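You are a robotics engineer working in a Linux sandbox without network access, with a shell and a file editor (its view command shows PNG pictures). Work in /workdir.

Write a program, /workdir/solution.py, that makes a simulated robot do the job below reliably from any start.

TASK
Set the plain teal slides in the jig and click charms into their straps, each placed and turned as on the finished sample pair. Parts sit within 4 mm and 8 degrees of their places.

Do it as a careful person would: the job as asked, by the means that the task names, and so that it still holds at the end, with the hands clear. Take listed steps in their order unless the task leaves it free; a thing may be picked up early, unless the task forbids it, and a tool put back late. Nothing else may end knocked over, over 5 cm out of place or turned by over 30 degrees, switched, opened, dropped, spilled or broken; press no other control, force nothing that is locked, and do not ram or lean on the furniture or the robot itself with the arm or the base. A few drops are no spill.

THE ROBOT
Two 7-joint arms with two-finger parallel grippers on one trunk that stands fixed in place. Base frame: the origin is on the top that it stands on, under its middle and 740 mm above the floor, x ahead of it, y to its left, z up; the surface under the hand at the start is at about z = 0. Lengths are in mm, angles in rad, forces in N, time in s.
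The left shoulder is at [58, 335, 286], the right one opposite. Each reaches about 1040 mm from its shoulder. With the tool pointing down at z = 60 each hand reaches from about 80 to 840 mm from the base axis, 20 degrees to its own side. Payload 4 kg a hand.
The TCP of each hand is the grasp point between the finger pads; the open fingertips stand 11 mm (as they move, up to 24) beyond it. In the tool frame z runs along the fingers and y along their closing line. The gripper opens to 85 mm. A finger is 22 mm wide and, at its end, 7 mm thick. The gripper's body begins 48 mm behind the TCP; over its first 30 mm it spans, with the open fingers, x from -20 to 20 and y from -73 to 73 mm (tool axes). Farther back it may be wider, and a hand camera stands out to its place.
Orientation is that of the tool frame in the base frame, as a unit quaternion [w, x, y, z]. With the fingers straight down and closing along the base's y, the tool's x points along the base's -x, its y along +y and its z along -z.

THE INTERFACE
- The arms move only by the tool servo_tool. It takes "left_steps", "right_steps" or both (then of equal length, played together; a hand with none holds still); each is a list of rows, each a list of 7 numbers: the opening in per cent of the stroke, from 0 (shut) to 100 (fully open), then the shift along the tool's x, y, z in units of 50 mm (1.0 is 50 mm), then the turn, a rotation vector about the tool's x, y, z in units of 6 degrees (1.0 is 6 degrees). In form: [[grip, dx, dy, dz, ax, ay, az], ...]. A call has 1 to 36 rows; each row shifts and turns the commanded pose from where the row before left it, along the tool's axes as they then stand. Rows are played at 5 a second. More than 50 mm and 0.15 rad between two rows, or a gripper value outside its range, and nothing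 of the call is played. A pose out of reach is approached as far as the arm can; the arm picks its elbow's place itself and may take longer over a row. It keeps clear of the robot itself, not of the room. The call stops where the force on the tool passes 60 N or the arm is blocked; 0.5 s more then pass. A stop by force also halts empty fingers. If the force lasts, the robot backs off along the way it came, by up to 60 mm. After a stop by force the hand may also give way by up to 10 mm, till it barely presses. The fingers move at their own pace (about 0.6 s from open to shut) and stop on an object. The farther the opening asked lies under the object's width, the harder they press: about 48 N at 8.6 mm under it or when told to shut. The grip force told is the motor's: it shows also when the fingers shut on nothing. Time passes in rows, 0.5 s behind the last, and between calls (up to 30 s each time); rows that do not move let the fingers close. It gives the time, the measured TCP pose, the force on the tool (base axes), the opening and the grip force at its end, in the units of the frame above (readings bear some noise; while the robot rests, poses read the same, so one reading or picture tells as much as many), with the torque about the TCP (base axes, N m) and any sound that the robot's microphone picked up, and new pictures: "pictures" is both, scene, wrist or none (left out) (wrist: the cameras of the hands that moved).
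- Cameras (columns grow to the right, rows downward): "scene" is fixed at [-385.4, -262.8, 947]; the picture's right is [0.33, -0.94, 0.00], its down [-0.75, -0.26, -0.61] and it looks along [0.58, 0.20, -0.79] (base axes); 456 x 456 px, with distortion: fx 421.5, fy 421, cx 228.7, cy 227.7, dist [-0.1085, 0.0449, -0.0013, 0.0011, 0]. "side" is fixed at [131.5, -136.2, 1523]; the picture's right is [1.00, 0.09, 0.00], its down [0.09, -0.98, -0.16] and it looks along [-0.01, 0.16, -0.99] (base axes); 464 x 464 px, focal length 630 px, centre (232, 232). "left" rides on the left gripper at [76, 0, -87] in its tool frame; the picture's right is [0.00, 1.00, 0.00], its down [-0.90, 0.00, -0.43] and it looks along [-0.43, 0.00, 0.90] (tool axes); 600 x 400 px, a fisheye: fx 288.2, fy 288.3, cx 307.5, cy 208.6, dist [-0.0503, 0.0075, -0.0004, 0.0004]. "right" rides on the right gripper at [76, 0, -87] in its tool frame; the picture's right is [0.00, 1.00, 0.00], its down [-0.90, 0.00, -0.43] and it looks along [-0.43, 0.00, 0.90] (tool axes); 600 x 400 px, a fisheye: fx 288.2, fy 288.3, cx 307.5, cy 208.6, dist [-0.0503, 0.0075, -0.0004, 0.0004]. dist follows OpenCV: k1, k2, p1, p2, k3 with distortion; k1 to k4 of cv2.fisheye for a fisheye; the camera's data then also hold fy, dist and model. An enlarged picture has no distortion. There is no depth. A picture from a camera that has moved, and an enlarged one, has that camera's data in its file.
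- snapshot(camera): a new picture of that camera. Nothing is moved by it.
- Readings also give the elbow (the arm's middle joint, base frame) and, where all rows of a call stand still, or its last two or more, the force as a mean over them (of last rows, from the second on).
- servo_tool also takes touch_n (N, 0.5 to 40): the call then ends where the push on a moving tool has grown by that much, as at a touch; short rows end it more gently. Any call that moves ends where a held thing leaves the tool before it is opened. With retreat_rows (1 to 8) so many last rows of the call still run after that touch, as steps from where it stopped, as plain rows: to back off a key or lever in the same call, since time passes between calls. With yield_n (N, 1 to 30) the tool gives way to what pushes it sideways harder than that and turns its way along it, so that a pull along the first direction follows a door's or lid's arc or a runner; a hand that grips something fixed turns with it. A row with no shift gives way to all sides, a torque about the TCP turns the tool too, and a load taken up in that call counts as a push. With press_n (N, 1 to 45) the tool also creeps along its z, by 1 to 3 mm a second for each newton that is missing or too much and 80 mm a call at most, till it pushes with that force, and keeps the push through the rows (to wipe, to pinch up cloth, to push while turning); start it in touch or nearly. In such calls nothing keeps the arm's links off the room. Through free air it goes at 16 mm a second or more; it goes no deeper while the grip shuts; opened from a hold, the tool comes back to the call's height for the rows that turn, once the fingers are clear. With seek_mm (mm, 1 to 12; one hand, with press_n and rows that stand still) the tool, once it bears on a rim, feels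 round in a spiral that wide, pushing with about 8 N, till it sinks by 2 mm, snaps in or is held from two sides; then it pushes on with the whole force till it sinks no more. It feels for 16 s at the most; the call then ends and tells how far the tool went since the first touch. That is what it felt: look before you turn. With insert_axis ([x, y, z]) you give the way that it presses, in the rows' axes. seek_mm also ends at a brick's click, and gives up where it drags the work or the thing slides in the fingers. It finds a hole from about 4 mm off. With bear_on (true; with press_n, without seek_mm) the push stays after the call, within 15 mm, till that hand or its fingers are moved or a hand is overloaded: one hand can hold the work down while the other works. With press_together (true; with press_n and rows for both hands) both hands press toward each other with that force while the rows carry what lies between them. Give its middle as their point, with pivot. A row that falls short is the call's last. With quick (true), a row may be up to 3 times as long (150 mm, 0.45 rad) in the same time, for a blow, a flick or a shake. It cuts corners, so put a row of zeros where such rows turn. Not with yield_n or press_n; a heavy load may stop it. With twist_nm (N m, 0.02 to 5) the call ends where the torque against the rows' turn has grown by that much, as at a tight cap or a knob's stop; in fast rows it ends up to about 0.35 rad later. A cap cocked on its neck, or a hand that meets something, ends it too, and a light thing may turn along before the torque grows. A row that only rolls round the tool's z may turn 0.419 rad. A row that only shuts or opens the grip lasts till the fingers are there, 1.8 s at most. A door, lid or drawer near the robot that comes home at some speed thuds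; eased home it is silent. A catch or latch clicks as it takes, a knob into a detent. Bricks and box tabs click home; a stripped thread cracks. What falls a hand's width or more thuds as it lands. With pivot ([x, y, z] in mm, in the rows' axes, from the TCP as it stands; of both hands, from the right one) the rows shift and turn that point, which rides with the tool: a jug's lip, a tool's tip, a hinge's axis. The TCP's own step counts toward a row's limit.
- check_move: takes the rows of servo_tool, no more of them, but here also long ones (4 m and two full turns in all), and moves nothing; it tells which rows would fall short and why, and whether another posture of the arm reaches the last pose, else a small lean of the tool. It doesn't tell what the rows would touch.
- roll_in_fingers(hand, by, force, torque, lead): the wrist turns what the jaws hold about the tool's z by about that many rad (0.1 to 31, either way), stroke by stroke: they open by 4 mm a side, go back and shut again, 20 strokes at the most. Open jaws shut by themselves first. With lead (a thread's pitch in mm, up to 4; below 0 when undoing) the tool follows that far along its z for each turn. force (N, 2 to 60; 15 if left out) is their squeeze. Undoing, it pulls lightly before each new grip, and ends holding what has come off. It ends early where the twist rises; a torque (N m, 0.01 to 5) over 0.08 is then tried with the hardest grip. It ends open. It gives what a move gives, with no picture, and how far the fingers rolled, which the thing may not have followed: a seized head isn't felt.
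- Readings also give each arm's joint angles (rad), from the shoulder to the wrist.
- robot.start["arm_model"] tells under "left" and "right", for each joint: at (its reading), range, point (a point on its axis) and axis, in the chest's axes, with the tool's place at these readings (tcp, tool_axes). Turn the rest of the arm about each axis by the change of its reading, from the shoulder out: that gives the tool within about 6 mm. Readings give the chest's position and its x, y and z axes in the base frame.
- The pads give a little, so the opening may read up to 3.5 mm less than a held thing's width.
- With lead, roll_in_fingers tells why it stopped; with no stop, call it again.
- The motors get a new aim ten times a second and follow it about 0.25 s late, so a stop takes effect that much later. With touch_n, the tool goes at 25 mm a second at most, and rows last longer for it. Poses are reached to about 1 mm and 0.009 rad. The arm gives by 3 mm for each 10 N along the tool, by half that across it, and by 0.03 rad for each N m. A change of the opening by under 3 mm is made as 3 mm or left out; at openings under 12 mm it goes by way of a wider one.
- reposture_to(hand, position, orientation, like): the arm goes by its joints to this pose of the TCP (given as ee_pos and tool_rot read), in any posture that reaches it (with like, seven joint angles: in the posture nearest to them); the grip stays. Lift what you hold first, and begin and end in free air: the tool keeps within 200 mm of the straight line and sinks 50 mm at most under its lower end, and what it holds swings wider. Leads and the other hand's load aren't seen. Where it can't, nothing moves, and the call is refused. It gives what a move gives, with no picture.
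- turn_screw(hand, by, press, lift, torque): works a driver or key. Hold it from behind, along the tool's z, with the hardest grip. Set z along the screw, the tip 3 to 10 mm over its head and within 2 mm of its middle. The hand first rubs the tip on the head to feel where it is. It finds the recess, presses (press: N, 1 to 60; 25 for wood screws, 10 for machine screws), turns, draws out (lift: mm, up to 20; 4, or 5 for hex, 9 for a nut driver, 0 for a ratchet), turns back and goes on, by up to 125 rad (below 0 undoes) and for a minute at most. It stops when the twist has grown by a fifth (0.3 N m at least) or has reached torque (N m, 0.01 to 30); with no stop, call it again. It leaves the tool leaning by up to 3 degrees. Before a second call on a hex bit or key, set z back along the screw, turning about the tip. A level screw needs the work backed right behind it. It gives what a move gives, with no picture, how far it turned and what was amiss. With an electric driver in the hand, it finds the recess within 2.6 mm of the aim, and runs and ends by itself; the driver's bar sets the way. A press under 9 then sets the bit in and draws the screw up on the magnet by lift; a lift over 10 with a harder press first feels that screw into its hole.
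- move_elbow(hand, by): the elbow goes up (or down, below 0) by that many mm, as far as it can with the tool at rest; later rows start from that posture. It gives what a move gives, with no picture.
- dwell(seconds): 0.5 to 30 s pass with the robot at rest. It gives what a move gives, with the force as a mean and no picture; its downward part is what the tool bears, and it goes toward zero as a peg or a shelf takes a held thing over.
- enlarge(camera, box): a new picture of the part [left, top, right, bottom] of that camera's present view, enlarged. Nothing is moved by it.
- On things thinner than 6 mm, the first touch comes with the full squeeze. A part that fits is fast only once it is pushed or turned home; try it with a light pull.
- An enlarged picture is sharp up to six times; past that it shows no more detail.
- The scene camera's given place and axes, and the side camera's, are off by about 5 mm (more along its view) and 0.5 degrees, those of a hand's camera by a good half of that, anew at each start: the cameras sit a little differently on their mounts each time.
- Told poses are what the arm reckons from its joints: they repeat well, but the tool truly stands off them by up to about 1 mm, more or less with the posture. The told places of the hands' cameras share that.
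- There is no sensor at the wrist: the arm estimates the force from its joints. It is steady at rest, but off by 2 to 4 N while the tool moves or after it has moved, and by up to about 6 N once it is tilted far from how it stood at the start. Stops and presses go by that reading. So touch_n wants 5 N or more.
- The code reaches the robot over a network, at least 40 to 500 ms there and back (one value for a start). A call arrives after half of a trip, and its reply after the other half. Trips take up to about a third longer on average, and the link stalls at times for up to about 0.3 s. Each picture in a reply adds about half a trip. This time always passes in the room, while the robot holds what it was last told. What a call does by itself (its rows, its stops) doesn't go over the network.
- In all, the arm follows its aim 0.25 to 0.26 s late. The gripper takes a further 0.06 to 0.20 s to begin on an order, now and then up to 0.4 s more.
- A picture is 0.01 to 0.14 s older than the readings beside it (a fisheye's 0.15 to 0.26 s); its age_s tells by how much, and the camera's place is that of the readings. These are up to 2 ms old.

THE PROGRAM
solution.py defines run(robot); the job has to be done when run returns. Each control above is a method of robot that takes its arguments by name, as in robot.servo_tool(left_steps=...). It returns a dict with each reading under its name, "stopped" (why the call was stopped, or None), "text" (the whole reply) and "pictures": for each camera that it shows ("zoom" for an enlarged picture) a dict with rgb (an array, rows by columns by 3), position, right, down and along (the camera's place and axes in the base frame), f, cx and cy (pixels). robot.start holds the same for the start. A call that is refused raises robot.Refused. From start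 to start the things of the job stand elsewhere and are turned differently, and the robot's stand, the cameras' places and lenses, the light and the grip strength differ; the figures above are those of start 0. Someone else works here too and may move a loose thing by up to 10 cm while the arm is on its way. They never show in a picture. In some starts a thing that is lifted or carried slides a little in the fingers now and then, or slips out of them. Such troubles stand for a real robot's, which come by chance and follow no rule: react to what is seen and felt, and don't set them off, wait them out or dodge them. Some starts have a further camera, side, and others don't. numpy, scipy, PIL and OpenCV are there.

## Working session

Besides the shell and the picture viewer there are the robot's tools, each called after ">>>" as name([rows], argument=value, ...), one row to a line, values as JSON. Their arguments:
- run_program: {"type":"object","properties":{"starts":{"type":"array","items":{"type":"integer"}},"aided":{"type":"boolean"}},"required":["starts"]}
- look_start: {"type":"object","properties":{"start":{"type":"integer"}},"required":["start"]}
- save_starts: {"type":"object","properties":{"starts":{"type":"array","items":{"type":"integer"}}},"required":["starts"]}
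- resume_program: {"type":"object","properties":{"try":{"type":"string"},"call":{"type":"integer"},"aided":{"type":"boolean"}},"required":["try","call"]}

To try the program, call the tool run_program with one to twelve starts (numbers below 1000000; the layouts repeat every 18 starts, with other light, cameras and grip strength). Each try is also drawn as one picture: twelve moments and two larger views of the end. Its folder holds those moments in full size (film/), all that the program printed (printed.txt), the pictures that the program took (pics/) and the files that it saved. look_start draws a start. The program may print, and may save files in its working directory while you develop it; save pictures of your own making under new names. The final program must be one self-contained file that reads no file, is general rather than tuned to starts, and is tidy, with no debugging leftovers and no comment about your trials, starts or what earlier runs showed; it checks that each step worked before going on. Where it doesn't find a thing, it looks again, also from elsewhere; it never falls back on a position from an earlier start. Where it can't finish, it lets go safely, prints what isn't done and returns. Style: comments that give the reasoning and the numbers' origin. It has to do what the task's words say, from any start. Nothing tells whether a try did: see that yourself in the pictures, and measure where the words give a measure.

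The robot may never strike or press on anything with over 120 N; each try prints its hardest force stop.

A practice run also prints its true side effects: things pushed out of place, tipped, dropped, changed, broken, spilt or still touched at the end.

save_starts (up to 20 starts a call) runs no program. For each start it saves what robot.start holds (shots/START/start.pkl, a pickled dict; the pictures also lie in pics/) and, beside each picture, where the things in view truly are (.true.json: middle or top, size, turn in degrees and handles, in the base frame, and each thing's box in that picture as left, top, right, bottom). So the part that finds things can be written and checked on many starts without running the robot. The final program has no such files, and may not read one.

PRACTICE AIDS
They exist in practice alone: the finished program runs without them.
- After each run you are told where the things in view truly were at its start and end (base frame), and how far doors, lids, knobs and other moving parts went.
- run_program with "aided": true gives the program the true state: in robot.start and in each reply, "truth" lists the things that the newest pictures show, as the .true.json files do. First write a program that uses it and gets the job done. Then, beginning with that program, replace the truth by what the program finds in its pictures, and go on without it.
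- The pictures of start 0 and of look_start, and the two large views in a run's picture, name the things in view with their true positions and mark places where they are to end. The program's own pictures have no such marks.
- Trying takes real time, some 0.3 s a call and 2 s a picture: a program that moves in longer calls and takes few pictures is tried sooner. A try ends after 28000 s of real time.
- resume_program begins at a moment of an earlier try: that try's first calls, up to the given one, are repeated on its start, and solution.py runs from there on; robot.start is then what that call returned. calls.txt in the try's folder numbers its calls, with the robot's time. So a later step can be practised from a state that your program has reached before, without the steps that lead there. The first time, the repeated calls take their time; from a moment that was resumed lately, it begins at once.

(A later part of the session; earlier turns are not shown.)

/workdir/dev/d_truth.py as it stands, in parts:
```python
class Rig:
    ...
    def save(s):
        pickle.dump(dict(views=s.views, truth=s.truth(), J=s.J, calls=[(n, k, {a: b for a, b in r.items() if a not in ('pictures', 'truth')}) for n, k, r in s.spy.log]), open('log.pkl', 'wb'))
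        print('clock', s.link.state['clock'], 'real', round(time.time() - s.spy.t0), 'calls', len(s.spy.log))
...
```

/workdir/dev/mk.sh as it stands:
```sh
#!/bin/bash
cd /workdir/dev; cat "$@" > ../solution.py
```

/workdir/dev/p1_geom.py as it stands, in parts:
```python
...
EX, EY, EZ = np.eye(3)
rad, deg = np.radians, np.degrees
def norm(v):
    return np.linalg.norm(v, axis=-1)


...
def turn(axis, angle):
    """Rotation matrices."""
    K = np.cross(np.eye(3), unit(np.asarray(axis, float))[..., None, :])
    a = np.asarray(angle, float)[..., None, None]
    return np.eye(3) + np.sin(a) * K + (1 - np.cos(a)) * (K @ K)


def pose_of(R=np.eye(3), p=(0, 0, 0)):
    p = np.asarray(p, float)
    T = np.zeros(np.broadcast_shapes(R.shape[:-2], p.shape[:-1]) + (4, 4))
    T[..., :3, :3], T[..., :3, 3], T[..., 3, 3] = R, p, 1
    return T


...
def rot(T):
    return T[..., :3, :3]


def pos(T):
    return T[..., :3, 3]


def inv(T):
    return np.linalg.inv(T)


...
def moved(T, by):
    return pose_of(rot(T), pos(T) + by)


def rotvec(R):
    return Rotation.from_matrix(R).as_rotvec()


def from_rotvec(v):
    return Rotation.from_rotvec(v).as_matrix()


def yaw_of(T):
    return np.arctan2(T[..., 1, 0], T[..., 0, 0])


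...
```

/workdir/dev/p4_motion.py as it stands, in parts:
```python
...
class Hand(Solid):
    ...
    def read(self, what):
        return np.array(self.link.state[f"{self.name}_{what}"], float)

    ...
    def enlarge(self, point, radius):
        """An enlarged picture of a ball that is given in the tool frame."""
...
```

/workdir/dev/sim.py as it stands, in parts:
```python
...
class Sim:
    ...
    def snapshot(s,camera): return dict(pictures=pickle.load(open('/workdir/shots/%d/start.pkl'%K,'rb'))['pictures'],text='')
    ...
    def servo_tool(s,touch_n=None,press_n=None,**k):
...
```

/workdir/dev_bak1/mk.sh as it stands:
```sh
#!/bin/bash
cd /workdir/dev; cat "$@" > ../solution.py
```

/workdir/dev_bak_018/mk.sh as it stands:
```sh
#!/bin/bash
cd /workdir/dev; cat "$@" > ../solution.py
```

```bash
cd /workdir && for s in 12 7 5 2 0; do echo "== $s"; grep -E "take (left|right) slide|refit (left|right) slide|seat|Setback|shut .* [56][0-9]\.[0-9]$|press |flat .*0\.9[0-9], 0\.5" runs/019_start$s/printed.txt | cut -c1-130 | head -${N:-62}; done | head -220
```

```text
== 12
  14    16 flat [ 259.4 -155.5   -0. ] -0.4 [0.97, 0.55, 0.23, 0.22]
 111   198 take right slide left -0.36 lean 0.0 width 78.0
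 116   210 refit right slide [ 0.2  0.5 -1. ] [ 1.1  0.2 -0.2] 0.95 175
 119   215 shut 0.29 56.1
 123   224 refit right slide [2.1 2.1 0.7] [ 1.6 -1.9 -1. ] 0.83 182
 125   227 seat short 3.18
Setback: the left hand fell short (None).
 133   235 take right slide left -0.34 lean 0.0 width 78.0
 137   240 refit right slide [ 0.2  0.1 -0.6] [-0.5 -0.5 -0.5] 0.93 177
 140   246 shut 0.31 56.1
 144   248 refit right slide [ 0.6 -1.  -0.2] [-0.4  0.3 -0.3] 0.9 174
 146   252 seat short 1.98
 149   255 refit right slide [ 0.7 -0.3 -0.4] [-0.5 -0.4  0.2] 0.94 179
 155   260 seated [-0.9  0.1 -1.9] [-0.3  0.1  0.4] 0.95
 155   260 take left slide right -0.37 lean 8.0 width 78.0
 161   273 refit left slide [ 1.6 -0.  -0.5] [-0.8 -0.2  0.4] 0.94 178
 164   278 shut 0.85 56.1
 168   282 refit left slide [ 1.6  0.1 -0.1] [ 0.8 -1.1  0.2] 0.78 208
 170   286 seat short 1.86
 173   289 refit left slide [-1.7 -0.1  0. ] [-1.1 -0.3  0.1] 0.9 181
 179   295 seated [-1.8  0.9 -1.7] [-0.5  0.1 -0.4] 0.45
Setback: the left slide is not down in its pocket.
 179   295 take left slide left -0.36 lean 8.0 width 78.0
 185   307 refit left slide [ 1.  -1.  -0.3] [-0.8 -1.  -0.2] 0.87 191
 188   313 shut 1.31 56.1
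 192   316 refit left slide [-0.3 -1.   1.4] [-0.4  1.4 -0. ] 0.85 183
 194   319 seat short 1.39
 197   323 refit left slide [ 2.6 -0.7  0. ] [-0.7 -0.6 -0.1] 0.85 190
 203   328 seated [ 1.6 -0.2 -2. ] [ 0.1 -0.2  0.1] 0.86
 232   392 refit left slide [-0.1  0.8  0.1] [ 0.  -0.1  0.3] 0.75 125
 242   406 press 20 [ 0.1  0.5 -0.5] [-1.5  4.5 19.2] 0
 243   408 press 28 [-0.2  0.4 -1.6] [-2.4  7.2 29.1] 1
 294   507 refit right slide [ 0.5  0.1 -0.3] [ 0.1  0.2 -0. ] 0.72 155
 304   521 press 20 [ 0.5 -0.3 -0.8] [-0.3  4.9 17.9] 1
 319   550 refit left slide [-0.2 -0.8  0.8] [ 0.1 -0.  -0.1] 0.65 149
 329   564 press 20 [ 0.1 -0.7 -1.7] [-4.1 -3.6 21.6] 1
Setback: the fingers shut to 0.0 mm on the flower charm.
 411   716 refit right slide [0.8 0.7 0.5] [ 0.  -0.1 -0.1] 0.78 101
 421   731 press 20 [-0.2 -0.6 -0.8] [-0.6  8.  19.9] 0
 422   733 press 28 [-0.5 -0.6 -2. ] [-2.1 10.9 28.5] 1
 439   775 refit left slide [-0.   0.1 -0.1] [-0.1  0.1 -0.3] 0.76 108
 449   790 press 20 [ 0.2 -0.  -1. ] [-1.9  5.1 20.1] 0
 450   791 press 28 [ 0.4 -0.  -1.8] [-3.8  7.4 28.4] 1
 466   828 refit right slide [1.1 0.8 1.3] [ 0.  -0.2  0.4] 0.75 137
Setback: the star charm missed its hole.
 497   886 refit right slide [-0.1 -1.1 -0.5] [-0.  -0.1 -0.1] 0.7 97
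 507   900 press 20 [ 0.  -0.1 -1.3] [-0.8  7.7 21.1] 0
 508   902 press 28 [ 0.  -0.1 -2.1] [-1.7 10.1 27.6] 1
 541   968 refit left slide [ 0.3 -0.1 -0.3] [0.1 0.1 0.1] 0.85 73
 551   982 press 20 [ 0.2 -0.6 -0.5] [ 0.4  3.7 20.3] 0
 552   984 press 28 [-0.1 -0.5 -1.6] [-1.   7.5 28.8] 1
 582  1042 refit right slide [ 0.7 -1.3  0.2] [0.1 0.1 0. ] 0.8 73
 592  1056 press 20 [ 0.2  0.5 -1.5] [-3.1 -1.6 19.9] 1
== 7
  14    15 flat [311.3 245.8   0. ] -0.2 [0.97, 0.53, 0.23, 0.2]
 122   203 take right slide right -0.69 lean 21.0 width 78.0
 129   215 refit right slide [ 0.3 -2.1 -0.1] [ 0.5 -0.5 -0.1] 0.96 178
 132   220 shut 0.6 55.8
 136   224 refit right slide [ 2.3  1.6 -0.9] [ 0.1 -1.7  0.2] 0.9 180
 138   227 seat short 2.71
 141   230 refit right slide [ 0.7 -0.2 -0.2] [ 0.6 -0.3 -0.1] 0.97 176
 147   235 seated [-1.  -0.5 -2.1] [-0.1 -1.8 -0. ] 0.62
 147   235 take left slide left -0.59 lean 8.0 width 78.0
 153   248 refit left slide [-0.3 -0.3 -0.2] [ 0.5  0.9 -0.2] 0.95 184
 156   253 shut 0.99 54.7
 160   258 refit left slide [ 1.6 -0.6  0.7] [-0.9  0.1  0.2] 0.81 200
 162   261 seat short 1.35
 165   264 refit left slide [-0.9  0.1  0.3] [ 0.2 -0.4 -0.3] 0.94 185
 171   268 seated [-1.1 -0.  -1.2] [ 0.8  0.1 -0.4] 0.84
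 184   288 refit right slide [-1.8  1.4  1.3] [0.2 0.  0.1] 0.66 182
 194   302 press 20 [ 1.2 -0.5 -0.6] [-3.9  2.3 19.5] 0
 195   304 press 28 [ 1.  -0.4 -1.7] [-4.5  1.4 28. ] 1
Setback: the fingers find no room round the heart charm.
Setback: the fingers find no room round the heart charm.
Setback: the fingers find no room round the heart charm.
Setback: the fingers find no room round the heart charm.
Setback: the fingers find no room round the heart charm.
Setback: the fingers find no room round the heart charm.
Setback: the flower charm is not where it was.
 271   411 refit right slide [1.9 0.8 0.7] [0.  0.1 0. ] 0.71 126
 281   425 press 20 [-0.1  0.3 -1.7] [-3.9 -5.1 20.2] 0
 282   427 press 28 [ 0.   0.1 -2.7] [ -4.8 -10.1  27.8] 1
Setback: something slipped out of the left hand.
Setback: something slipped out of the right hand.
 386   597 refit left slide [0.9 1.3 0.3] [-0.1  0.  -0. ] 0.73 112
 396   612 press 20 [ 0.3 -0.3 -1.4] [-2.6 -7.4 20. ] 0
 397   614 press 28 [ 0.1  0.  -2.2] [ -5.5 -10.2  27.4] 1
 411   647 refit right slide [ 0.5 -1.2  0.3] [ 0.  -0.   0.2] 0.78 114
 421   660 press 20 [ 0.2  0.1 -2.2] [-3.5 -6.9 20.7] 1
 436   691 refit left slide [ 0.8 -1.3  0.4] [0.1 0.1 0.3] 0.76 123
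 448   713 press 20 [ 1.6  0.7 -1. ] [-1.8 -1.1 19. ] 1
Setback: the right hand can't reach a pose.
 520   840 refit right slide [-1.7  1.3  0.1] [0.  0.1 0. ] 0.58 89
 531   857 press 20 [ 0.5 -0.2 -1.8] [-2.4 -0.6 20.2] 1
 558   904 refit left slide [-0.5  0.3  0.1] [0.2 0.  0.3] 0.84 103
 568   917 press 20 [ 0.2  0.  -2.2] [-4.3 -6.2 20.3] 1
== 5
  14    15 flat [ 259.2 -105.6   -0. ] 0.1 [0.97, 0.56, 0.23, 0.21]
 152   250 take right slide left -0.47 lean 11.0 width 78.0
 158   264 refit right slide [ 0.8 -0.2 -0.7] [-0.6  0.  -0.1] 0.98 173
 161   269 shut 0.21 55.1
 165   273 refit right slide [ 0.8 -0.1  0.5] [-0.1  0.4  0.8] 0.88 192
 167   276 seat short 1.71
 170   280 refit right slide [-1.3 -0.1  0.2] [-0.5  0.1 -0.1] 0.97 173
 176   285 seated [-0.4 -0.9 -0.9] [-0.4 -0.6 -0.3] 0.75
 176   285 take left slide left -0.47 lean 7.0 width 78.0
 180   290 refit left slide [-0.2  0.5 -0.4] [ 0.1 -0.7 -0.2] 0.9 176
 183   296 shut 1.1 55.1
 187   301 refit left slide [ 0.7 -0.4  0.5] [-0.7  0.  -0.4] 0.88 177
 189   304 seat short 2.51
 192   308 refit left slide [ 0.2 -0.3 -0.9] [-0.2 -0.   0.2] 0.89 176
 198   313 seated [ 0.5  0.5 -0.2] [-0.6 -0.6  0.2] 0.71
 211   330 refit right slide [-0.4 -0.8 -0.5] [ 0.  -0.1 -0. ] 0.85 114
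 221   344 press 20 [ 0.1 -0.5 -0.4] [-1.2  5.8 20.4] 0
 222   346 press 28 [-0.  -0.2 -1.3] [-3.8  8.  29.2] 1
 251   392 refit left slide [-0.4 -0.6  0.7] [0. 0. 0.] 0.57 155
 261   406 press 20 [ 0.5  0.6 -2.4] [-3.1 -5.4 19.6] 1
 276   438 refit right slide [1.  1.  0.5] [-0.2  0.1 -0.3] 0.66 112
 286   453 press 20 [ 0.  -0.5 -0.4] [-1.7  4.2 19.3] 0
 287   454 press 28 [-0.2 -0.5 -1.5] [-3.   7.  27.3] 1
Setback: the left hand can't reach a pose.
 374   622 refit left slide [ 0.2  0.6 -0.1] [ 0.2  0.1 -0.3] 0.53 96
 384   636 press 20 [ 0.9 -0.1 -2.2] [ 0.2  3.8 19.1] 1
 403   676 refit right slide [-0.7 -0.2 -0.2] [ 0.  -0.1  0. ] 0.7 127
 413   690 press 20 [ 0.5  1.  -0.2] [-2.7 -1.6 18.8] 0
 414   692 press 28 [ 0.2  0.7 -1.3] [-4.7 -2.9 30.1] 1
 429   715 refit left slide [-0.2 -0.5  0. ] [ 0.1  0.1 -0.1] 0.98 89
 440   733 press 20 [ 0.3  0.6 -1.6] [-3.  -4.2 19.9] 0
 441   734 press 28 [-0.1  0.1 -2.7] [-4.8 -5.7 27.1] 1
 468   786 refit right slide [ 1.1 -0.3 -0.2] [0.  0.  0.1] 0.74 87
Setback: the left hand fell short (None).
 487   812 press 20 [-0.3 -0.6 -1.5] [-2.6  5.6 19.8] 1
 516   860 refit left slide [ 0.9  0.1 -0.5] [-0.1  0.1 -0.1] 0.69 73
 526   874 press 20 [ 0.8  0.2 -2.3] [-1.7  4.3 18.9] 1
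== 2
 121   216 take right slide right -0.28 lean 0.0 width 78.0
 125   224 refit right slide [ 0.2 -0.5 -1.4] [ 0.  -0.1 -0.3] 0.94 175
 128   232 shut 0.45 55.2
Setback: the right hand fell short (None).
 138   246 take right slide right -0.42 lean 0.0 width 78.0
 142   253 refit right slide [-0.1  0.1 -0.6] [ 0.1 -0.1 -0.3] 0.94 173
 145   260 shut 0.81 55.2
 149   265 refit right slide [ 1.3  0.9 -0.9] [ 1.8 -0.2 -0.5] 0.36 185
 151   269 seat short 4.71
 154   273 refit right slide [-1.   0.4 -2.2] [ 0.3 -0.   0.4] 0.94 174
 160   280 seated [-0.2  1.4 -0.3] [ 1.1 -0.5  0.3] 0.65
 160   280 take left slide left -0.64 lean 8.0 width 78.0
 169   297 refit left slide [-0.4  0.3 -0.6] [ 0.5  0.6 -0.3] 0.96 182
 172   304 shut 0.54 55.6
 176   309 refit left slide [2.1 0.  0.2] [-0.2 -0.6  0.7] 0.84 188
 178   314 seat short 1.47
 181   318 refit left slide [-2.4  0.1  0.4] [ 0.5  0.2 -0.5] 0.94 181
 187   326 seated [-1.3  0.3 -1.8] [-0.3  0.4 -0.3] 0.99
 202   354 refit left slide [-0.5 -0.6  0.3] [-0.1  0.1 -0.1] 0.45 120
 212   372 press 20 [ 0.4  0.6 -0.3] [-2.4 -4.4 20.2] 0
 213   374 press 28 [ 0.8  0.5 -1.2] [-3.8 -8.7 28.2] 1
 241   430 refit right slide [-0.3  0.2 -0.4] [0.3 0.2 0.1] 0.8 138
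 251   448 press 20 [ 0.7  0.3 -1.8] [-2.3 -4.5 20.1] 1
 264   474 refit left slide [ 1.  -0.6  1.6] [-0.3  0.2 -0. ] 0.63 124
 274   492 press 20 [ 0.7  1.  -1.5] [-1.9 -5.1 20.6] 0
 275   494 press 28 [ 0.7  0.8 -2.4] [-2.9 -8.1 27.2] 1
 290   527 refit right slide [ 0.3 -0.5 -0.6] [-0.3 -0.1  0. ] 0.81 157
 300   545 press 20 [ 0.9 -1.  -0.4] [-4.6  2.1 20.4] 0
 301   548 press 28 [ 0.8 -0.4 -1.2] [-5.4  3.4 29.4] 1
 316   592 refit left slide [ 0.6  0.7 -0.2] [ 0.  -0.2 -0.2] 0.66 100
 326   610 press 20 [ 0.8  1.4 -1.2] [-3.1 -4.2 20.7] 0
 327   612 press 28 [ 0.8  1.2 -2.1] [-4.9 -7.1 28.1] 1
 342   646 refit right slide [1.  1.2 0.3] [0.  0.2 0.2] 0.51 116
 352   663 press 20 [ 0.6 -1.  -0.4] [-3.1  2.6 20.9] 0
 353   665 press 28 [ 0.5 -0.7 -1.3] [-4.1  4.1 27.8] 1
Setback: the right hand can't reach a pose.
 428   857 refit left slide [-0.6  1.4 -0.4] [-0.1  0.1  0.1] 0.6 73
 438   874 press 20 [-0.1 -0.6 -1.9] [-2.9 -6.3 19.6] 1
Setback: something slipped out of the left hand.
 504  1020 refit right slide [-0.1 -1.1  0.4] [0.  0.  0.2] 0.8 59
 514  1037 press 20 [-0.  -0.2 -1. ] [-1.7 -6.4 19.8] 0
 515  1039 press 28 [-0.3 -0.4 -2.1] [-2.6 -8.1 27.4] 1
== 0
  16    22 flat [308.7  46.4   0. ] -0.0 [0.98, 0.55, 0.26, 0.2]
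 111   193 take right slide right -0.17 lean 0.0 width 78.0
 117   210 refit right slide [-0.4  0.7 -0.6] [ 0.2  0.  -0.2] 0.92 177
 120   216 shut 1.37 55.8
Setback: the right hand fell short (None).
 130   231 take right slide right -0.29 lean 0.0 width 78.0
 134   237 refit right slide [-0.2 -0.4 -0.3] [ 0.2 -0.  -0.2] 0.94 177
 137   244 shut 0.66 55.8
 141   248 refit right slide [ 1.7  1.2 -0.5] [ 0.7 -1.3  0.9] 0.81 192
 143   252 seat short 0.75
 146   256 refit right slide [-0.1 -0.6  0.8] [ 0.3 -0.  -0.7] 0.94 177
 152   264 seated [-0.7 -0.2 -1.3] [ 0.   0.1 -1. ] 0.94
 152   264 take left slide left -0.51 lean 0.0 width 78.0
 158   276 refit left slide [-0.4  0.2 -0.3] [-0.6 -0.5  0.2] 0.9 174
 161   283 shut 0.26 55.8
 166   292 refit left slide [ 0.6 -1.3  0.8] [-0.5 -0.6  0.4] 0.84 184
 168   296 seat short 2.21
 171   300 refit left slide [-0.   0.2 -0.5] [ 0.7 -0.2 -0.7] 0.95 174
 177   308 seated [-0.5 -0.7 -0.9] [ 1.1 -0.  -0.6] 0.82
 190   334 refit left slide [1.3 0.3 0.2] [-0.1 -0.2  0. ] 0.86 126
 200   352 press 20 [-0.1  0.  -1.6] [-5.7  3.6 19.4] 0
 201   354 press 28 [-0.4  0.  -2.4] [-6.3  6.3 29.4] 1
 230   409 refit right slide [-0.4 -0.5  0.5] [0.1 0.2 0.1] 0.8 156
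 240   428 press 20 [ 0.1  0.3 -0.6] [-2.9 -4.4 19.7] 0
 241   430 press 28 [-0.4 -0.1 -1.8] [-5.2 -6.6 29.2] 1
 254   457 refit left slide [-0.1  0.2 -0.1] [ 0.3 -0.  -0.1] 0.83 143
 264   475 press 20 [ 0.8  0.4 -0.6] [-3.3 -5.8 20. ] 0
 265   477 press 28 [ 0.5  0.2 -1.7] [-4.8 -7.  25.4] 1
 278   498 refit right slide [ 0.8  0.4 -0.7] [ 0.2 -0.2 -0.4] 0.59 118
 288   516 press 20 [ 0.2  1.1 -0.6] [-3.9 -3.1 19.1] 0
 289   518 press 28 [ 0.1  0.6 -1.6] [-6.3 -6.  26.8] 1
 305   562 refit left slide [0.4 0.7 0.2] [-0.  -0.1  0. ] 0.76 107
 315   580 press 20 [ 0.8 -0.2 -1.7] [-4.4  2.8 19.1] 0
 316   582 press 28 [ 1.2  0.1 -2.4] [-6.5  5.3 28.3] 1
 330   610 refit right slide [0.6 0.5 0.5] [-0.1 -0.1  0.1] 0.69 95
 340   628 press 20 [ 0.5  0.2 -0.7] [-4.5  4.  19.7] 0
 341   630 press 28 [ 0.5  0.1 -1.8] [-7.1  5.7 27.9] 1
Setback: something slipped out of the left hand.
Setback: something slipped out of the right hand.
Setback: something slipped out of the right hand.
Setback: something slipped out of the right hand.
```

```bash
cd /workdir && ls runs/019_start12/film; tail -14 runs/019_start12/printed.txt | cut -c1-250; python3 -c "
from PIL import Image; print(Image.open('runs/019_start12/film.png').size)"
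```

```text
00_0s.png
01_37s.png
02_73s.png
03_120s.png
04_178s.png
05_252s.png
06_360s.png
07_501s.png
08_694s.png
09_811s.png
10_966s.png
11_1080s.png
 587  1049 refit fish charm [0.3 0.9 0.2] [ 1.3  0.  -0.2] 0.97 147
 587  1049 offset 1.7 1.3
 592  1056   > servo_tool None ['heard: snap']
 592  1056 press 20 [ 0.2  0.5 -1.5] [-3.1 -1.6 19.9] 1
 601  1069 check heart charm 3.0 1.7 0.99
 601  1069 check flower charm 3.0 0.8 0.96
 601  1069 check star charm 3.0 0.7 0.99
 601  1069 check fish charm 2.8 1.4 0.97
 607  1076 check heart charm 6.3 6.9 0.42
 607  1076 check flower charm 1.1 1.1 0.75
 607  1076 check star charm 1.3 0.6 0.88
 607  1076 check fish charm 1.2 0.8 0.74
Not done: the heart charm on the right slide is not as on the sample.
 609  1080 real 1779 cpu 195
(1280, 1000)
```

View /workdir/runs/019_start12/film.png

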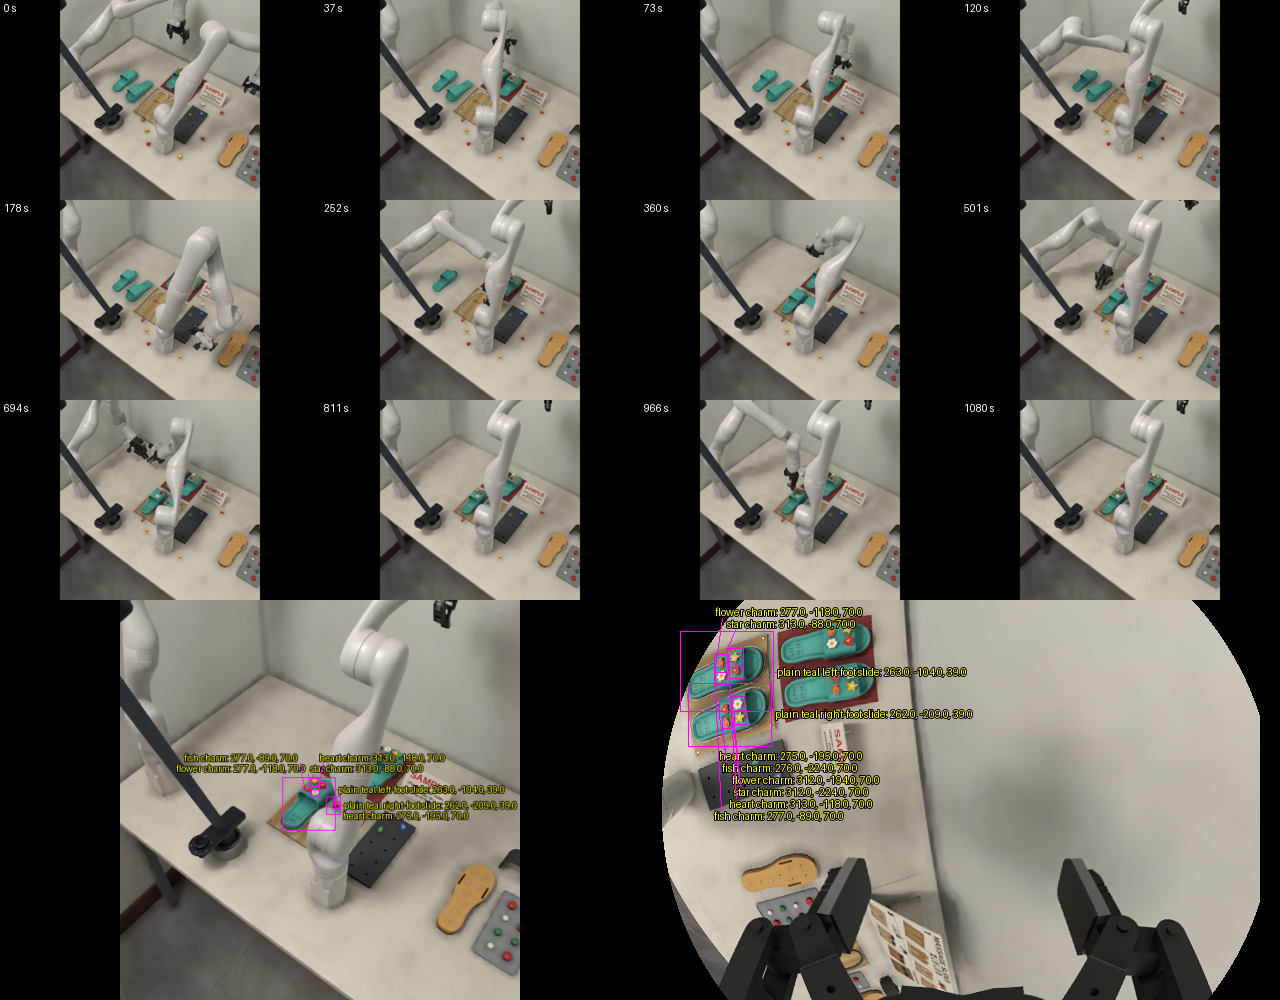

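```bash
cd /workdir && cat > dev/x10.py <<'EOF'


def run(robot):
    st = dict(robot.start)
    def now():
        return pose_of(Rotation.from_quat(np.roll(st["left_tool_rot"], -1)).as_matrix(), st["left_ee_pos"])
    def go(G, g=0, step=40, **k):
        T = now()
        off = inv(T) @ G
        n = max(1, int(np.ceil(max(norm(pos(off)) / step, norm(rotvec(rot(off))) / 0.125))))
        s = np.arange(n + 1)[:, None] / n
        P = pose_of(from_rotvec(s * rotvec(rot(G) @ rot(T).T)) @ rot(T), pos(T) + s * (pos(G) - pos(T)))
        steps = inv(P[:-1]) @ P[1:]
        rows = np.column_stack([np.full(n, g), pos(steps) / 50, deg(rotvec(rot(steps))) / 6]).tolist()
        r = robot.servo_tool(left_steps=rows + [[g] + [0] * 6], **k)
        st.update(r)
        return r
    def tell(tag):
        r = robot.snapshot(camera="side")
        print(tag, [t for t in r["truth"] if "plain teal left" in str(t)], flush=True)
    R = rot(now())
    R = turn(EZ, np.round(yaw_of(now()) / (np.pi / 2)) * np.pi / 2 - np.pi) @ np.diag([-1.0, 1, -1])
    go(moved(now(), 130 * EZ), 15)
    tell("before")
    for a, d in (((185, 98), (1, 0)), ((435, 98), (-1, 0)), ((185, 98), (1, 0)), ((310, 165), (0, -1)), ((250, 44), (0, 1))):
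        a, d = np.r_[a, 22 + 24.5], np.r_[d, 0]
        go(pose_of(R, a + 110 * EZ))
        r = go(pose_of(R, a), step=15, touch_n=8)
        print("down", r["left_ee_pos"], r["stopped"])
        r = go(pose_of(R, a + 22 * d), step=2, touch_n=6)
        print("pushed", r["left_ee_pos"], r["left_force"], r["stopped"])
        go(pose_of(R, a), step=10)
        go(pose_of(R, a + 110 * EZ))
        go(pose_of(R, (200, -150, 200)))
        tell(str(d))
EOF
dev/mk.sh p1_geom.py dev/../x10.py 2>/dev/null; dev/mk.sh p1_geom.py x10.py
```

```text
(no output)
```

>>> resume_program(try="019_start0", call=372, aided=true)

```text
start 0: the program ran to its end; ended at 777 s after 37 calls; force stops 0; side effects: none; picture: runs/024_start0/film.png
truly, at the start (base frame, mm): plain teal left-foot slide middle [387.0, 458.0, 30.0], turned 146.0 degrees; plain teal right-foot slide middle [234.0, 222.0, 30.0], turned -100.0 degrees; star charm middle [66.0, -211.0, 9.0], turned -134.0 degrees; heart charm middle [291.0, -288.0, 8.0], turned -41.0 degrees; fish charm middle [163.0, -286.0, 7.0], turned -37.0 degrees; flower charm middle [457.0, -95.0, 9.0], turned 46.0 degrees; flower charm middle [351.0, -90.0, 9.0], turned -42.0 degrees; star charm middle [247.0, -239.0, 9.0], turned -37.0 degrees; heart charm middle [155.0, -52.0, 11.0], turned -153.0 degrees; fish charm middle [190.0, -90.0, 7.0], turned -72.0 degrees; sample sign middle [584.0, -175.0, 46.0], turned -90.0 degrees; cloud charm middle [415.0, -186.0, 15.0], turned -150.0 degrees; sandal strap middle [485.0, -520.0, 35.0], turned -95.0 degrees; finished left-foot sample middle [575.0, 98.0, 38.0], turned -90.0 degrees; leaf charm middle [365.0, -135.0, 15.0], turned -75.0 degrees; left-foot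 massage sole middle [315.0, -445.0, 15.0], turned -92.0 degrees
truly, at the end (base frame, mm): plain teal left-foot slide middle [327.0, 99.0, 42.0], turned -93.0 degrees; plain teal right-foot slide middle [309.0, -7.0, 39.0], turned -91.0 degrees; star charm middle [360.0, -23.0, 70.0], turned -91.0 degrees; heart charm middle [375.0, 82.0, 74.0], turned -94.0 degrees; fish charm middle [163.0, -286.0, 7.0], turned -37.0 degrees; flower charm middle [339.0, 85.0, 73.0], turned 86.0 degrees; flower charm middle [360.0, 6.0, 70.0], turned -91.0 degrees; star charm middle [377.0, 113.0, 74.0], turned -21.0 degrees; heart charm middle [323.0, 7.0, 70.0], turned -90.0 degrees; fish charm middle [259.0, -329.0, 7.0], turned -74.0 degrees; charm rack middle [315.0, -160.0, 7.0], turned -90.0 degrees; leaf charm middle [365.0, -135.0, 15.0], turned -75.0 degrees; cloud charm middle [415.0, -186.0, 15.0], turned -150.0 degrees; left-foot massage sole middle [315.0, -445.0, 15.0], turned -92.0 degrees; sample sign middle [584.0, -175.0, 46.0], turned -90.0 degrees; finished right-foot sample middle [575.0, -8.0, 38.0], turned -90.0 degrees
before [{'name': 'plain teal left-foot slide', 'centre': [310.0, 99.0, 39.0], 'size': [85.0, 214.0, 60.0], 'yaw': -90.0, 'tilt': 0, 'foot_top_z': [9.0, 69.0]}]
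down [185.4, 98.0, 46.8] None
pushed [207.3, 97.2, 47.0] [-1.7, -0.2, -1.2] None
[1 0 0] [{'name': 'plain teal left-foot slide', 'centre': [325.0, 98.0, 42.0], 'size': [85.0, 214.0, 60.0], 'yaw': -91.0, 'tilt': 2, 'foot_top_z': [8.0, 75.0]}]
down [435.4, 97.8, 64.2] stopped in row 8 (left hand): the force on the tool changed by as much as was asked; the commanded pose now lies on the row's line, as far along as the tool got
pushed [426.7, 97.0, 59.3] [-2.4, -0.9, -1.0] stopped in row 7 (left hand): the force on the tool changed by as much as was asked; the commanded pose now lies on the row's line, as far along as the tool got
[-1  0  0] [{'name': 'plain teal left-foot slide', 'centre': [311.0, 99.0, 39.0], 'size': [85.0, 214.0, 60.0], 'yaw': -91.0, 'tilt': 0, 'foot_top_z': [9.0, 69.0]}]
down [185.1, 97.7, 46.5] None
pushed [207.5, 97.9, 46.4] [-2.7, -0.7, -0.5] None
[1 0 0] [{'name': 'plain teal left-foot slide', 'centre': [325.0, 99.0, 42.0], 'size': [85.0, 214.0, 60.0], 'yaw': -92.0, 'tilt': 2, 'foot_top_z': [8.0, 75.0]}]
down [310.4, 165.2, 45.9] None
pushed [309.9, 141.9, 46.0] [-2.7, 0.8, 1.9] None
[ 0 -1  0] [{'name': 'plain teal left-foot slide', 'centre': [327.0, 95.0, 42.0], 'size': [85.0, 214.0, 60.0], 'yaw': -91.0, 'tilt': 2, 'foot_top_z': [8.0, 76.0]}]
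down [250.2, 44.2, 46.5] None
pushed [250.4, 63.2, 48.5] [-0.8, -1.2, 0.5] stopped in row 12 (left hand): the force on the tool changed by as much as was asked; the commanded pose now lies on the row's line, as far along as the tool got
[0 1 0] [{'name': 'plain teal left-foot slide', 'centre': [327.0, 99.0, 42.0], 'size': [85.0, 214.0, 60.0], 'yaw': -93.0, 'tilt': 2, 'foot_top_z': [8.0, 75.0]}]
```

```bash
cd /workdir; sed -n '238,244p' runs/019_start14/calls.txt; cat > dev/x11.py <<'EOF'


def run(robot):
    from PIL import Image
    shots = []
    def shot(tag):
        r = robot.enlarge(camera="right", box=[157, 100, 457, 400])
        im = cv2.resize(r["pictures"]["zoom"]["rgb"], (500, 500))
        cv2.putText(im, tag, (5, 20), 0, 0.6, (255, 255, 0), 2)
        shots.append(im)
    def rows(gap, n, dz=0):
        r = robot.servo_tool(right_steps=[[gap / 0.85, 0, 0, dz / 50, 0, 0, 0]] * n)
        print(gap, dz, r["clock"], r["right_ee_pos"], r["right_finger_gap"], r["right_gripper_force"], r["right_force"], r["stopped"], flush=True)
        return r
    shot("start")
    rows(54, 4); shot("54")
    for k in range(3): rows(54, 3)
    shot("54 later")
    rows(54, 3, -9.3); shot("lifted")
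    rows(54, 3); rows(54, 3, 9.3)
    rows(85, 4); shot("open")
    for g in (70, 66, 62, 58, 54, 50, 46): rows(g, 3)
    shot("46")
    rows(46, 3, -9.3); shot("lifted"); rows(46, 3); rows(46, 3, 9.3); rows(85, 4); shot("open")
    Image.fromarray(np.vstack([np.hstack(shots[i:i + 4]) for i in range(0, 8, 4)])).save("grip.png")
EOF
dev/mk.sh p1_geom.py x11.py
```

```text
238 504.6 s servo_tool
239 505.1 s enlarge
240 506.7 s servo_tool
241 509.0 s servo_tool
242 511.6 s servo_tool
243 513.5 s servo_tool
244 515.4 s servo_tool
```

>>> resume_program(try="019_start14", call=241)

```text
start 14: the program ran to its end; ended at 553 s after 27 calls; force stops 0; side effects: none; picture: runs/025_start14/film.png
truly, at the start (base frame, mm): plain teal left-foot slide middle [258.0, 350.0, 30.0], turned 45.0 degrees; plain teal right-foot slide middle [249.0, 135.0, 30.0], turned -82.0 degrees; star charm middle [123.0, -259.0, 9.0], turned -46.0 degrees; heart charm middle [504.0, -257.0, 8.0], turned -115.0 degrees; fish charm middle [395.0, -189.0, 7.0], turned 159.0 degrees; flower charm middle [69.0, -64.0, 9.0], turned 20.0 degrees; flower charm middle [193.0, -360.0, 9.0], turned 5.0 degrees; star charm middle [380.0, -357.0, 9.0], turned 162.0 degrees; heart charm middle [124.0, -119.0, 11.0], turned -119.0 degrees; fish charm middle [315.0, -194.0, 9.0], turned -27.0 degrees; finished left-foot sample middle [575.0, -2.0, 38.0], turned -90.0 degrees; finished right-foot sample middle [575.0, -108.0, 38.0], turned -90.0 degrees; cloud charm middle [415.0, -286.0, 15.0], turned -150.0 degrees; leaf charm middle [365.0, -235.0, 15.0], turned -75.0 degrees; charm rack middle [315.0, -260.0, 7.0], turned -90.0 degrees; sample sign middle [584.0, -275.0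, 46.0], turned -90.0 degrees
truly, at the end (base frame, mm): plain teal left-foot slide middle [258.0, 350.0, 30.0], turned 45.0 degrees; plain teal right-foot slide middle [251.0, 143.0, 30.0], turned -82.0 degrees; star charm middle [123.0, -259.0, 9.0], turned -46.0 degrees; heart charm middle [504.0, -257.0, 8.0], turned -115.0 degrees; fish charm middle [395.0, -189.0, 7.0], turned 159.0 degrees; flower charm middle [69.0, -64.0, 9.0], turned 20.0 degrees; flower charm middle [193.0, -360.0, 9.0], turned 5.0 degrees; star charm middle [380.0, -357.0, 9.0], turned 162.0 degrees; heart charm middle [124.0, -119.0, 11.0], turned -119.0 degrees; fish charm middle [315.0, -194.0, 9.0], turned -27.0 degrees; finished left-foot sample middle [575.0, -2.0, 38.0], turned -90.0 degrees; leaf charm middle [365.0, -235.0, 15.0], turned -75.0 degrees; finished right-foot sample middle [575.0, -108.0, 38.0], turned -90.0 degrees; charm rack middle [315.0, -260.0, 7.0], turned -90.0 degrees; cloud charm middle [415.0, -286.0, 15.0], turned -150.0 degrees
54 0 512.2 [282.0, 141.3, 59.7] 53.2 40.1 [-0.3, 1.2, 5.7] None
54 0 514.2 [281.0, 140.4, 58.1] 64.3 19.0 [-0.8, -0.3, 2.0] stopped in row 3 (right hand): the held thing left the tool; the commanded pose is now the measured one
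54 0 516.1 [281.3, 140.3, 57.7] 64.0 1.0 [-1.3, 0.2, 1.2] stopped in row 3 (right hand): the held thing left the tool; the commanded pose is now the measured one
54 0 519.4 [281.3, 140.5, 59.0] 58.9 1.6 [-1.1, 0.0, 0.1] None
54 -9.3 522.1 [281.6, 140.7, 86.6] 54.0 0.0 [-1.0, 0.5, 0.8] stopped in row 3 (right hand): the held thing left the tool; the commanded pose is now the measured one
54 0 524.9 [281.4, 140.7, 85.3] 54.5 0.0 [-0.5, 1.0, 0.8] None
54 9.3 526.9 [283.2, 141.6, 62.7] 54.8 2.1 [0.5, 0.9, 9.2] None
85 0 530.1 [283.5, 141.8, 65.5] 85.2 0.0 [-1.8, 0.8, 1.6] None
70 0 532.4 [283.5, 141.8, 65.3] 70.4 0.1 [-1.4, 0.8, 1.6] None
66 0 534.5 [284.2, 141.9, 65.1] 68.0 9.2 [-0.6, 0.5, 0.3] stopped in row 3 (right hand): the held thing left the tool; the commanded pose is now the measured one
62 0 536.4 [283.9, 141.7, 64.7] 64.0 13.9 [-1.0, 0.5, 0.1] stopped in row 3 (right hand): the held thing left the tool; the commanded pose is now the measured one
58 0 538.6 [284.1, 141.8, 64.1] 60.0 0.0 [-0.3, 1.6, 0.9] None
54 0 540.6 [284.0, 142.0, 65.0] 60.0 29.1 [-0.6, 1.5, 0.9] stopped in row 3 (right hand): the held thing left the tool; the commanded pose is now the measured one
50 0 542.7 [283.9, 142.0, 65.1] 56.0 25.6 [-0.6, -1.0, 1.2] stopped in row 3 (right hand): the held thing left the tool; the commanded pose is now the measured one
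46 0 544.4 [284.3, 142.0, 66.3] 48.0 11.4 [-1.1, -2.2, 3.5] None
46 -9.3 546.4 [283.6, 142.0, 93.6] 48.0 11.3 [-0.8, 0.5, -0.6] None
46 0 548.4 [283.6, 141.8, 93.2] 48.0 11.3 [-0.6, 0.4, -0.6] None
46 9.3 549.9 [283.9, 142.1, 66.4] 48.0 11.3 [-2.7, 0.3, 5.1] None
85 0 551.9 [283.7, 142.2, 65.1] 85.2 0.1 [-0.8, 1.1, 2.1] None
```

View /workdir/runs/025_start14/grip.png

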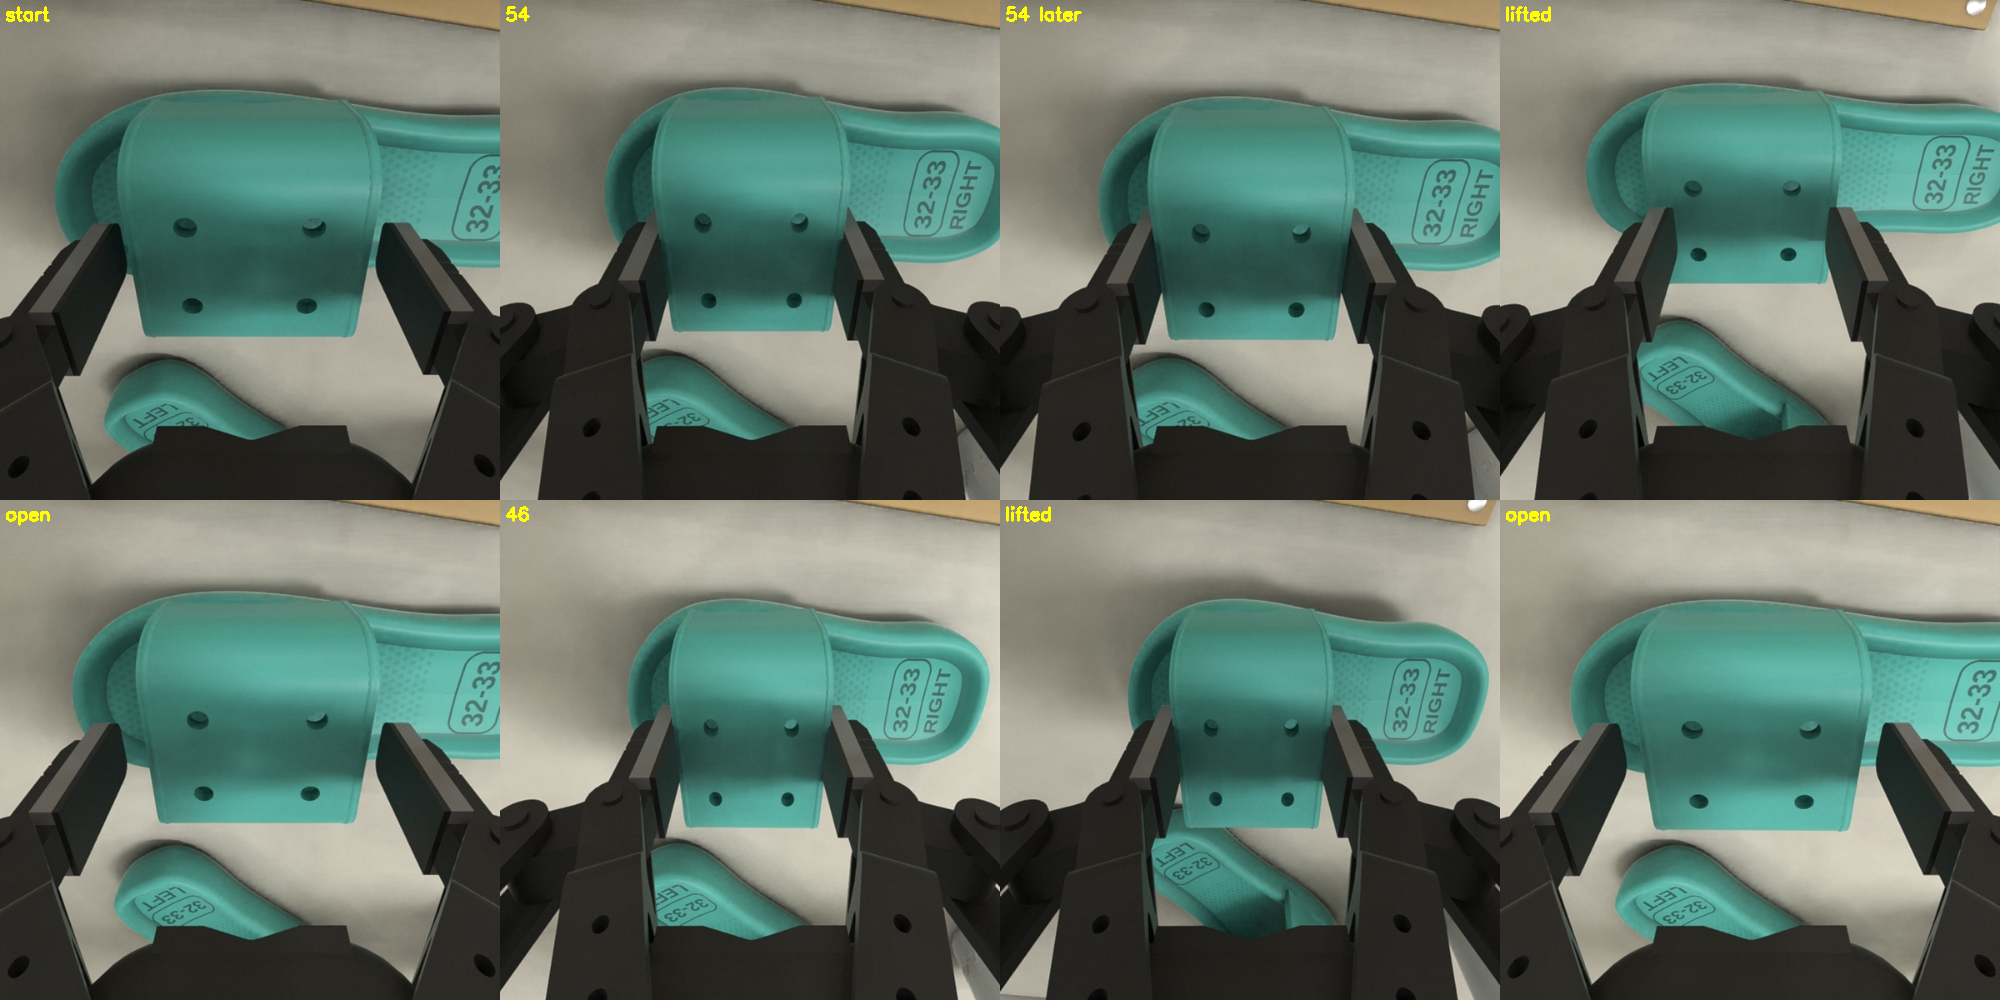

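```bash
cd /workdir; python3 - <<'EOF'
s=open('dev/x10.py').read()
a=s.index('    for a, d in')
s=s[:a]+'''    at = np.array([310.0 - 45, 99.5, 38])
    for d, sq in (((2, 2), 44), ((-4, 0), 44), ((0, -4), 50), ((4, 0), 50), ((-2, 2), 40)):
        d = np.r_[d, 0]
        go(pose_of(R, at + 110 * EZ), 100)
        r = go(pose_of(R, at), 100, step=15, touch_n=8)
        print("down", r["left_ee_pos"], r["stopped"])
        for k in range(2):
            r = robot.servo_tool(left_steps=[[sq / 0.85] + [0] * 6] * 4); st.update(r)
            print("shut", r["left_ee_pos"], r["left_finger_gap"], r["left_gripper_force"], r["left_force"], r["stopped"])
        r = go(moved(now(), d), sq / 0.85, step=2)
        print("moved", r["left_ee_pos"], r["left_finger_gap"], r["left_gripper_force"], r["left_force"], r["stopped"])
        r = robot.servo_tool(left_steps=[[100] + [0] * 6] * 4); st.update(r)
        at = at + d
        go(pose_of(R, at + 110 * EZ), 100)
        go(pose_of(R, (200, -150, 200)), 100)
        tell(str(at + (45, 0, 0)))
'''
open('dev/x12.py','w').write(s)
EOF
dev/mk.sh p1_geom.py x12.py
```

```text
(no output)
```

>>> resume_program(try="019_start0", call=372, aided=true)

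```text
start 0: the program ran to its end; ended at 789 s after 47 calls; force stops 0; side effects: none; picture: runs/026_start0/film.png
truly, at the start (base frame, mm): plain teal left-foot slide middle [387.0, 458.0, 30.0], turned 146.0 degrees; plain teal right-foot slide middle [234.0, 222.0, 30.0], turned -100.0 degrees; star charm middle [66.0, -211.0, 9.0], turned -134.0 degrees; heart charm middle [291.0, -288.0, 8.0], turned -41.0 degrees; fish charm middle [163.0, -286.0, 7.0], turned -37.0 degrees; flower charm middle [457.0, -95.0, 9.0], turned 46.0 degrees; flower charm middle [351.0, -90.0, 9.0], turned -42.0 degrees; star charm middle [247.0, -239.0, 9.0], turned -37.0 degrees; heart charm middle [155.0, -52.0, 11.0], turned -153.0 degrees; fish charm middle [190.0, -90.0, 7.0], turned -72.0 degrees; sample sign middle [584.0, -175.0, 46.0], turned -90.0 degrees; cloud charm middle [415.0, -186.0, 15.0], turned -150.0 degrees; sandal strap middle [485.0, -520.0, 35.0], turned -95.0 degrees; finished left-foot sample middle [575.0, 98.0, 38.0], turned -90.0 degrees; leaf charm middle [365.0, -135.0, 15.0], turned -75.0 degrees; left-foot massage sole middle [315.0, -445.0, 15.0], turned -92.0 degrees
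truly, at the end (base frame, mm): plain teal left-foot slide middle [312.0, 98.0, 39.0], turned -90.0 degrees; plain teal right-foot slide middle [309.0, -7.0, 39.0], turned -91.0 degrees; star charm middle [360.0, -23.0, 70.0], turned -91.0 degrees; heart charm middle [362.0, 84.0, 70.0], turned -90.0 degrees; fish charm middle [163.0, -286.0, 7.0], turned -37.0 degrees; flower charm middle [326.0, 84.0, 70.0], turned 89.0 degrees; flower charm middle [360.0, 6.0, 70.0], turned -91.0 degrees; star charm middle [363.0, 114.0, 70.0], turned -19.0 degrees; heart charm middle [323.0, 7.0, 70.0], turned -90.0 degrees; fish charm middle [259.0, -329.0, 7.0], turned -74.0 degrees; charm rack middle [315.0, -160.0, 7.0], turned -90.0 degrees; leaf charm middle [365.0, -135.0, 15.0], turned -75.0 degrees; cloud charm middle [415.0, -186.0, 15.0], turned -150.0 degrees; left-foot massage sole middle [315.0, -445.0, 15.0], turned -92.0 degrees; sample sign middle [584.0, -175.0, 46.0], turned -90.0 degrees; finished right-foot sample middle [575.0, -8.0, 38.0], turned -90.0 degrees
before [{'name': 'plain teal left-foot slide', 'centre': [310.0, 99.0, 39.0], 'size': [85.0, 214.0, 60.0], 'yaw': -90.0, 'tilt': 0, 'foot_top_z': [9.0, 69.0]}]
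down [265.4, 99.5, 38.3] None
shut [265.2, 99.6, 38.2] 67.1 47.8 [-2.0, -0.5, 1.8] None
shut [265.2, 99.6, 38.2] 67.1 47.6 [-2.0, -0.8, 0.3] None
moved [267.1, 101.3, 38.2] 67.1 47.9 [-3.1, -1.4, 0.9] None
[312.  101.5  38. ] [{'name': 'plain teal left-foot slide', 'centre': [312.0, 100.0, 39.0], 'size': [85.0, 214.0, 60.0], 'yaw': -90.0, 'tilt': 0, 'foot_top_z': [9.0, 69.0]}]
down [266.8, 101.8, 38.6] None
shut [266.9, 101.4, 38.7] 67.1 47.3 [-0.6, 1.0, 2.1] None
shut [266.7, 101.7, 38.7] 67.1 47.3 [-1.2, 1.9, 4.5] None
moved [263.0, 101.4, 38.8] 67.1 47.7 [-2.7, 0.6, 0.5] None
[308.  101.5  38. ] [{'name': 'plain teal left-foot slide', 'centre': [309.0, 100.0, 39.0], 'size': [85.0, 214.0, 60.0], 'yaw': -90.0, 'tilt': 0, 'foot_top_z': [9.0, 69.0]}]
down [263.5, 101.7, 38.1] None
shut [263.5, 101.6, 38.4] 67.1 47.8 [-0.8, 0.2, 0.8] None
shut [263.5, 101.5, 38.3] 67.1 47.8 [-1.2, -0.3, 1.7] None
moved [263.8, 97.5, 38.1] 67.1 47.5 [-1.6, -0.3, 1.9] None
[308.   97.5  38. ] [{'name': 'plain teal left-foot slide', 'centre': [309.0, 96.0, 39.0], 'size': [85.0, 214.0, 60.0], 'yaw': -90.0, 'tilt': 0, 'foot_top_z': [9.0, 69.0]}]
down [263.4, 97.5, 37.0] None
shut [263.5, 97.4, 37.2] 67.1 47.5 [-0.8, -0.6, -0.3] None
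shut [263.5, 97.4, 37.3] 67.1 48.2 [-0.7, -0.8, -0.1] None
moved [267.7, 97.0, 37.2] 67.1 47.5 [-1.3, 0.8, 0.3] None
[312.   97.5  38. ] [{'name': 'plain teal left-foot slide', 'centre': [313.0, 95.0, 39.0], 'size': [85.0, 214.0, 60.0], 'yaw': -90.0, 'tilt': 0, 'foot_top_z': [9.0, 69.0]}]
down [267.3, 98.3, 38.6] None
shut [267.3, 98.5, 39.0] 66.7 47.9 [-1.8, -0.8, 2.1] None
shut [267.1, 98.6, 39.0] 66.7 48.1 [-1.8, 0.3, 3.4] None
moved [265.4, 100.4, 39.0] 66.7 47.8 [-1.0, -0.5, -0.1] None
[310.   99.5  38. ] [{'name': 'plain teal left-foot slide', 'centre': [312.0, 98.0, 39.0], 'size': [85.0, 214.0, 60.0], 'yaw': -90.0, 'tilt': 0, 'foot_top_z': [9.0, 69.0]}]
```

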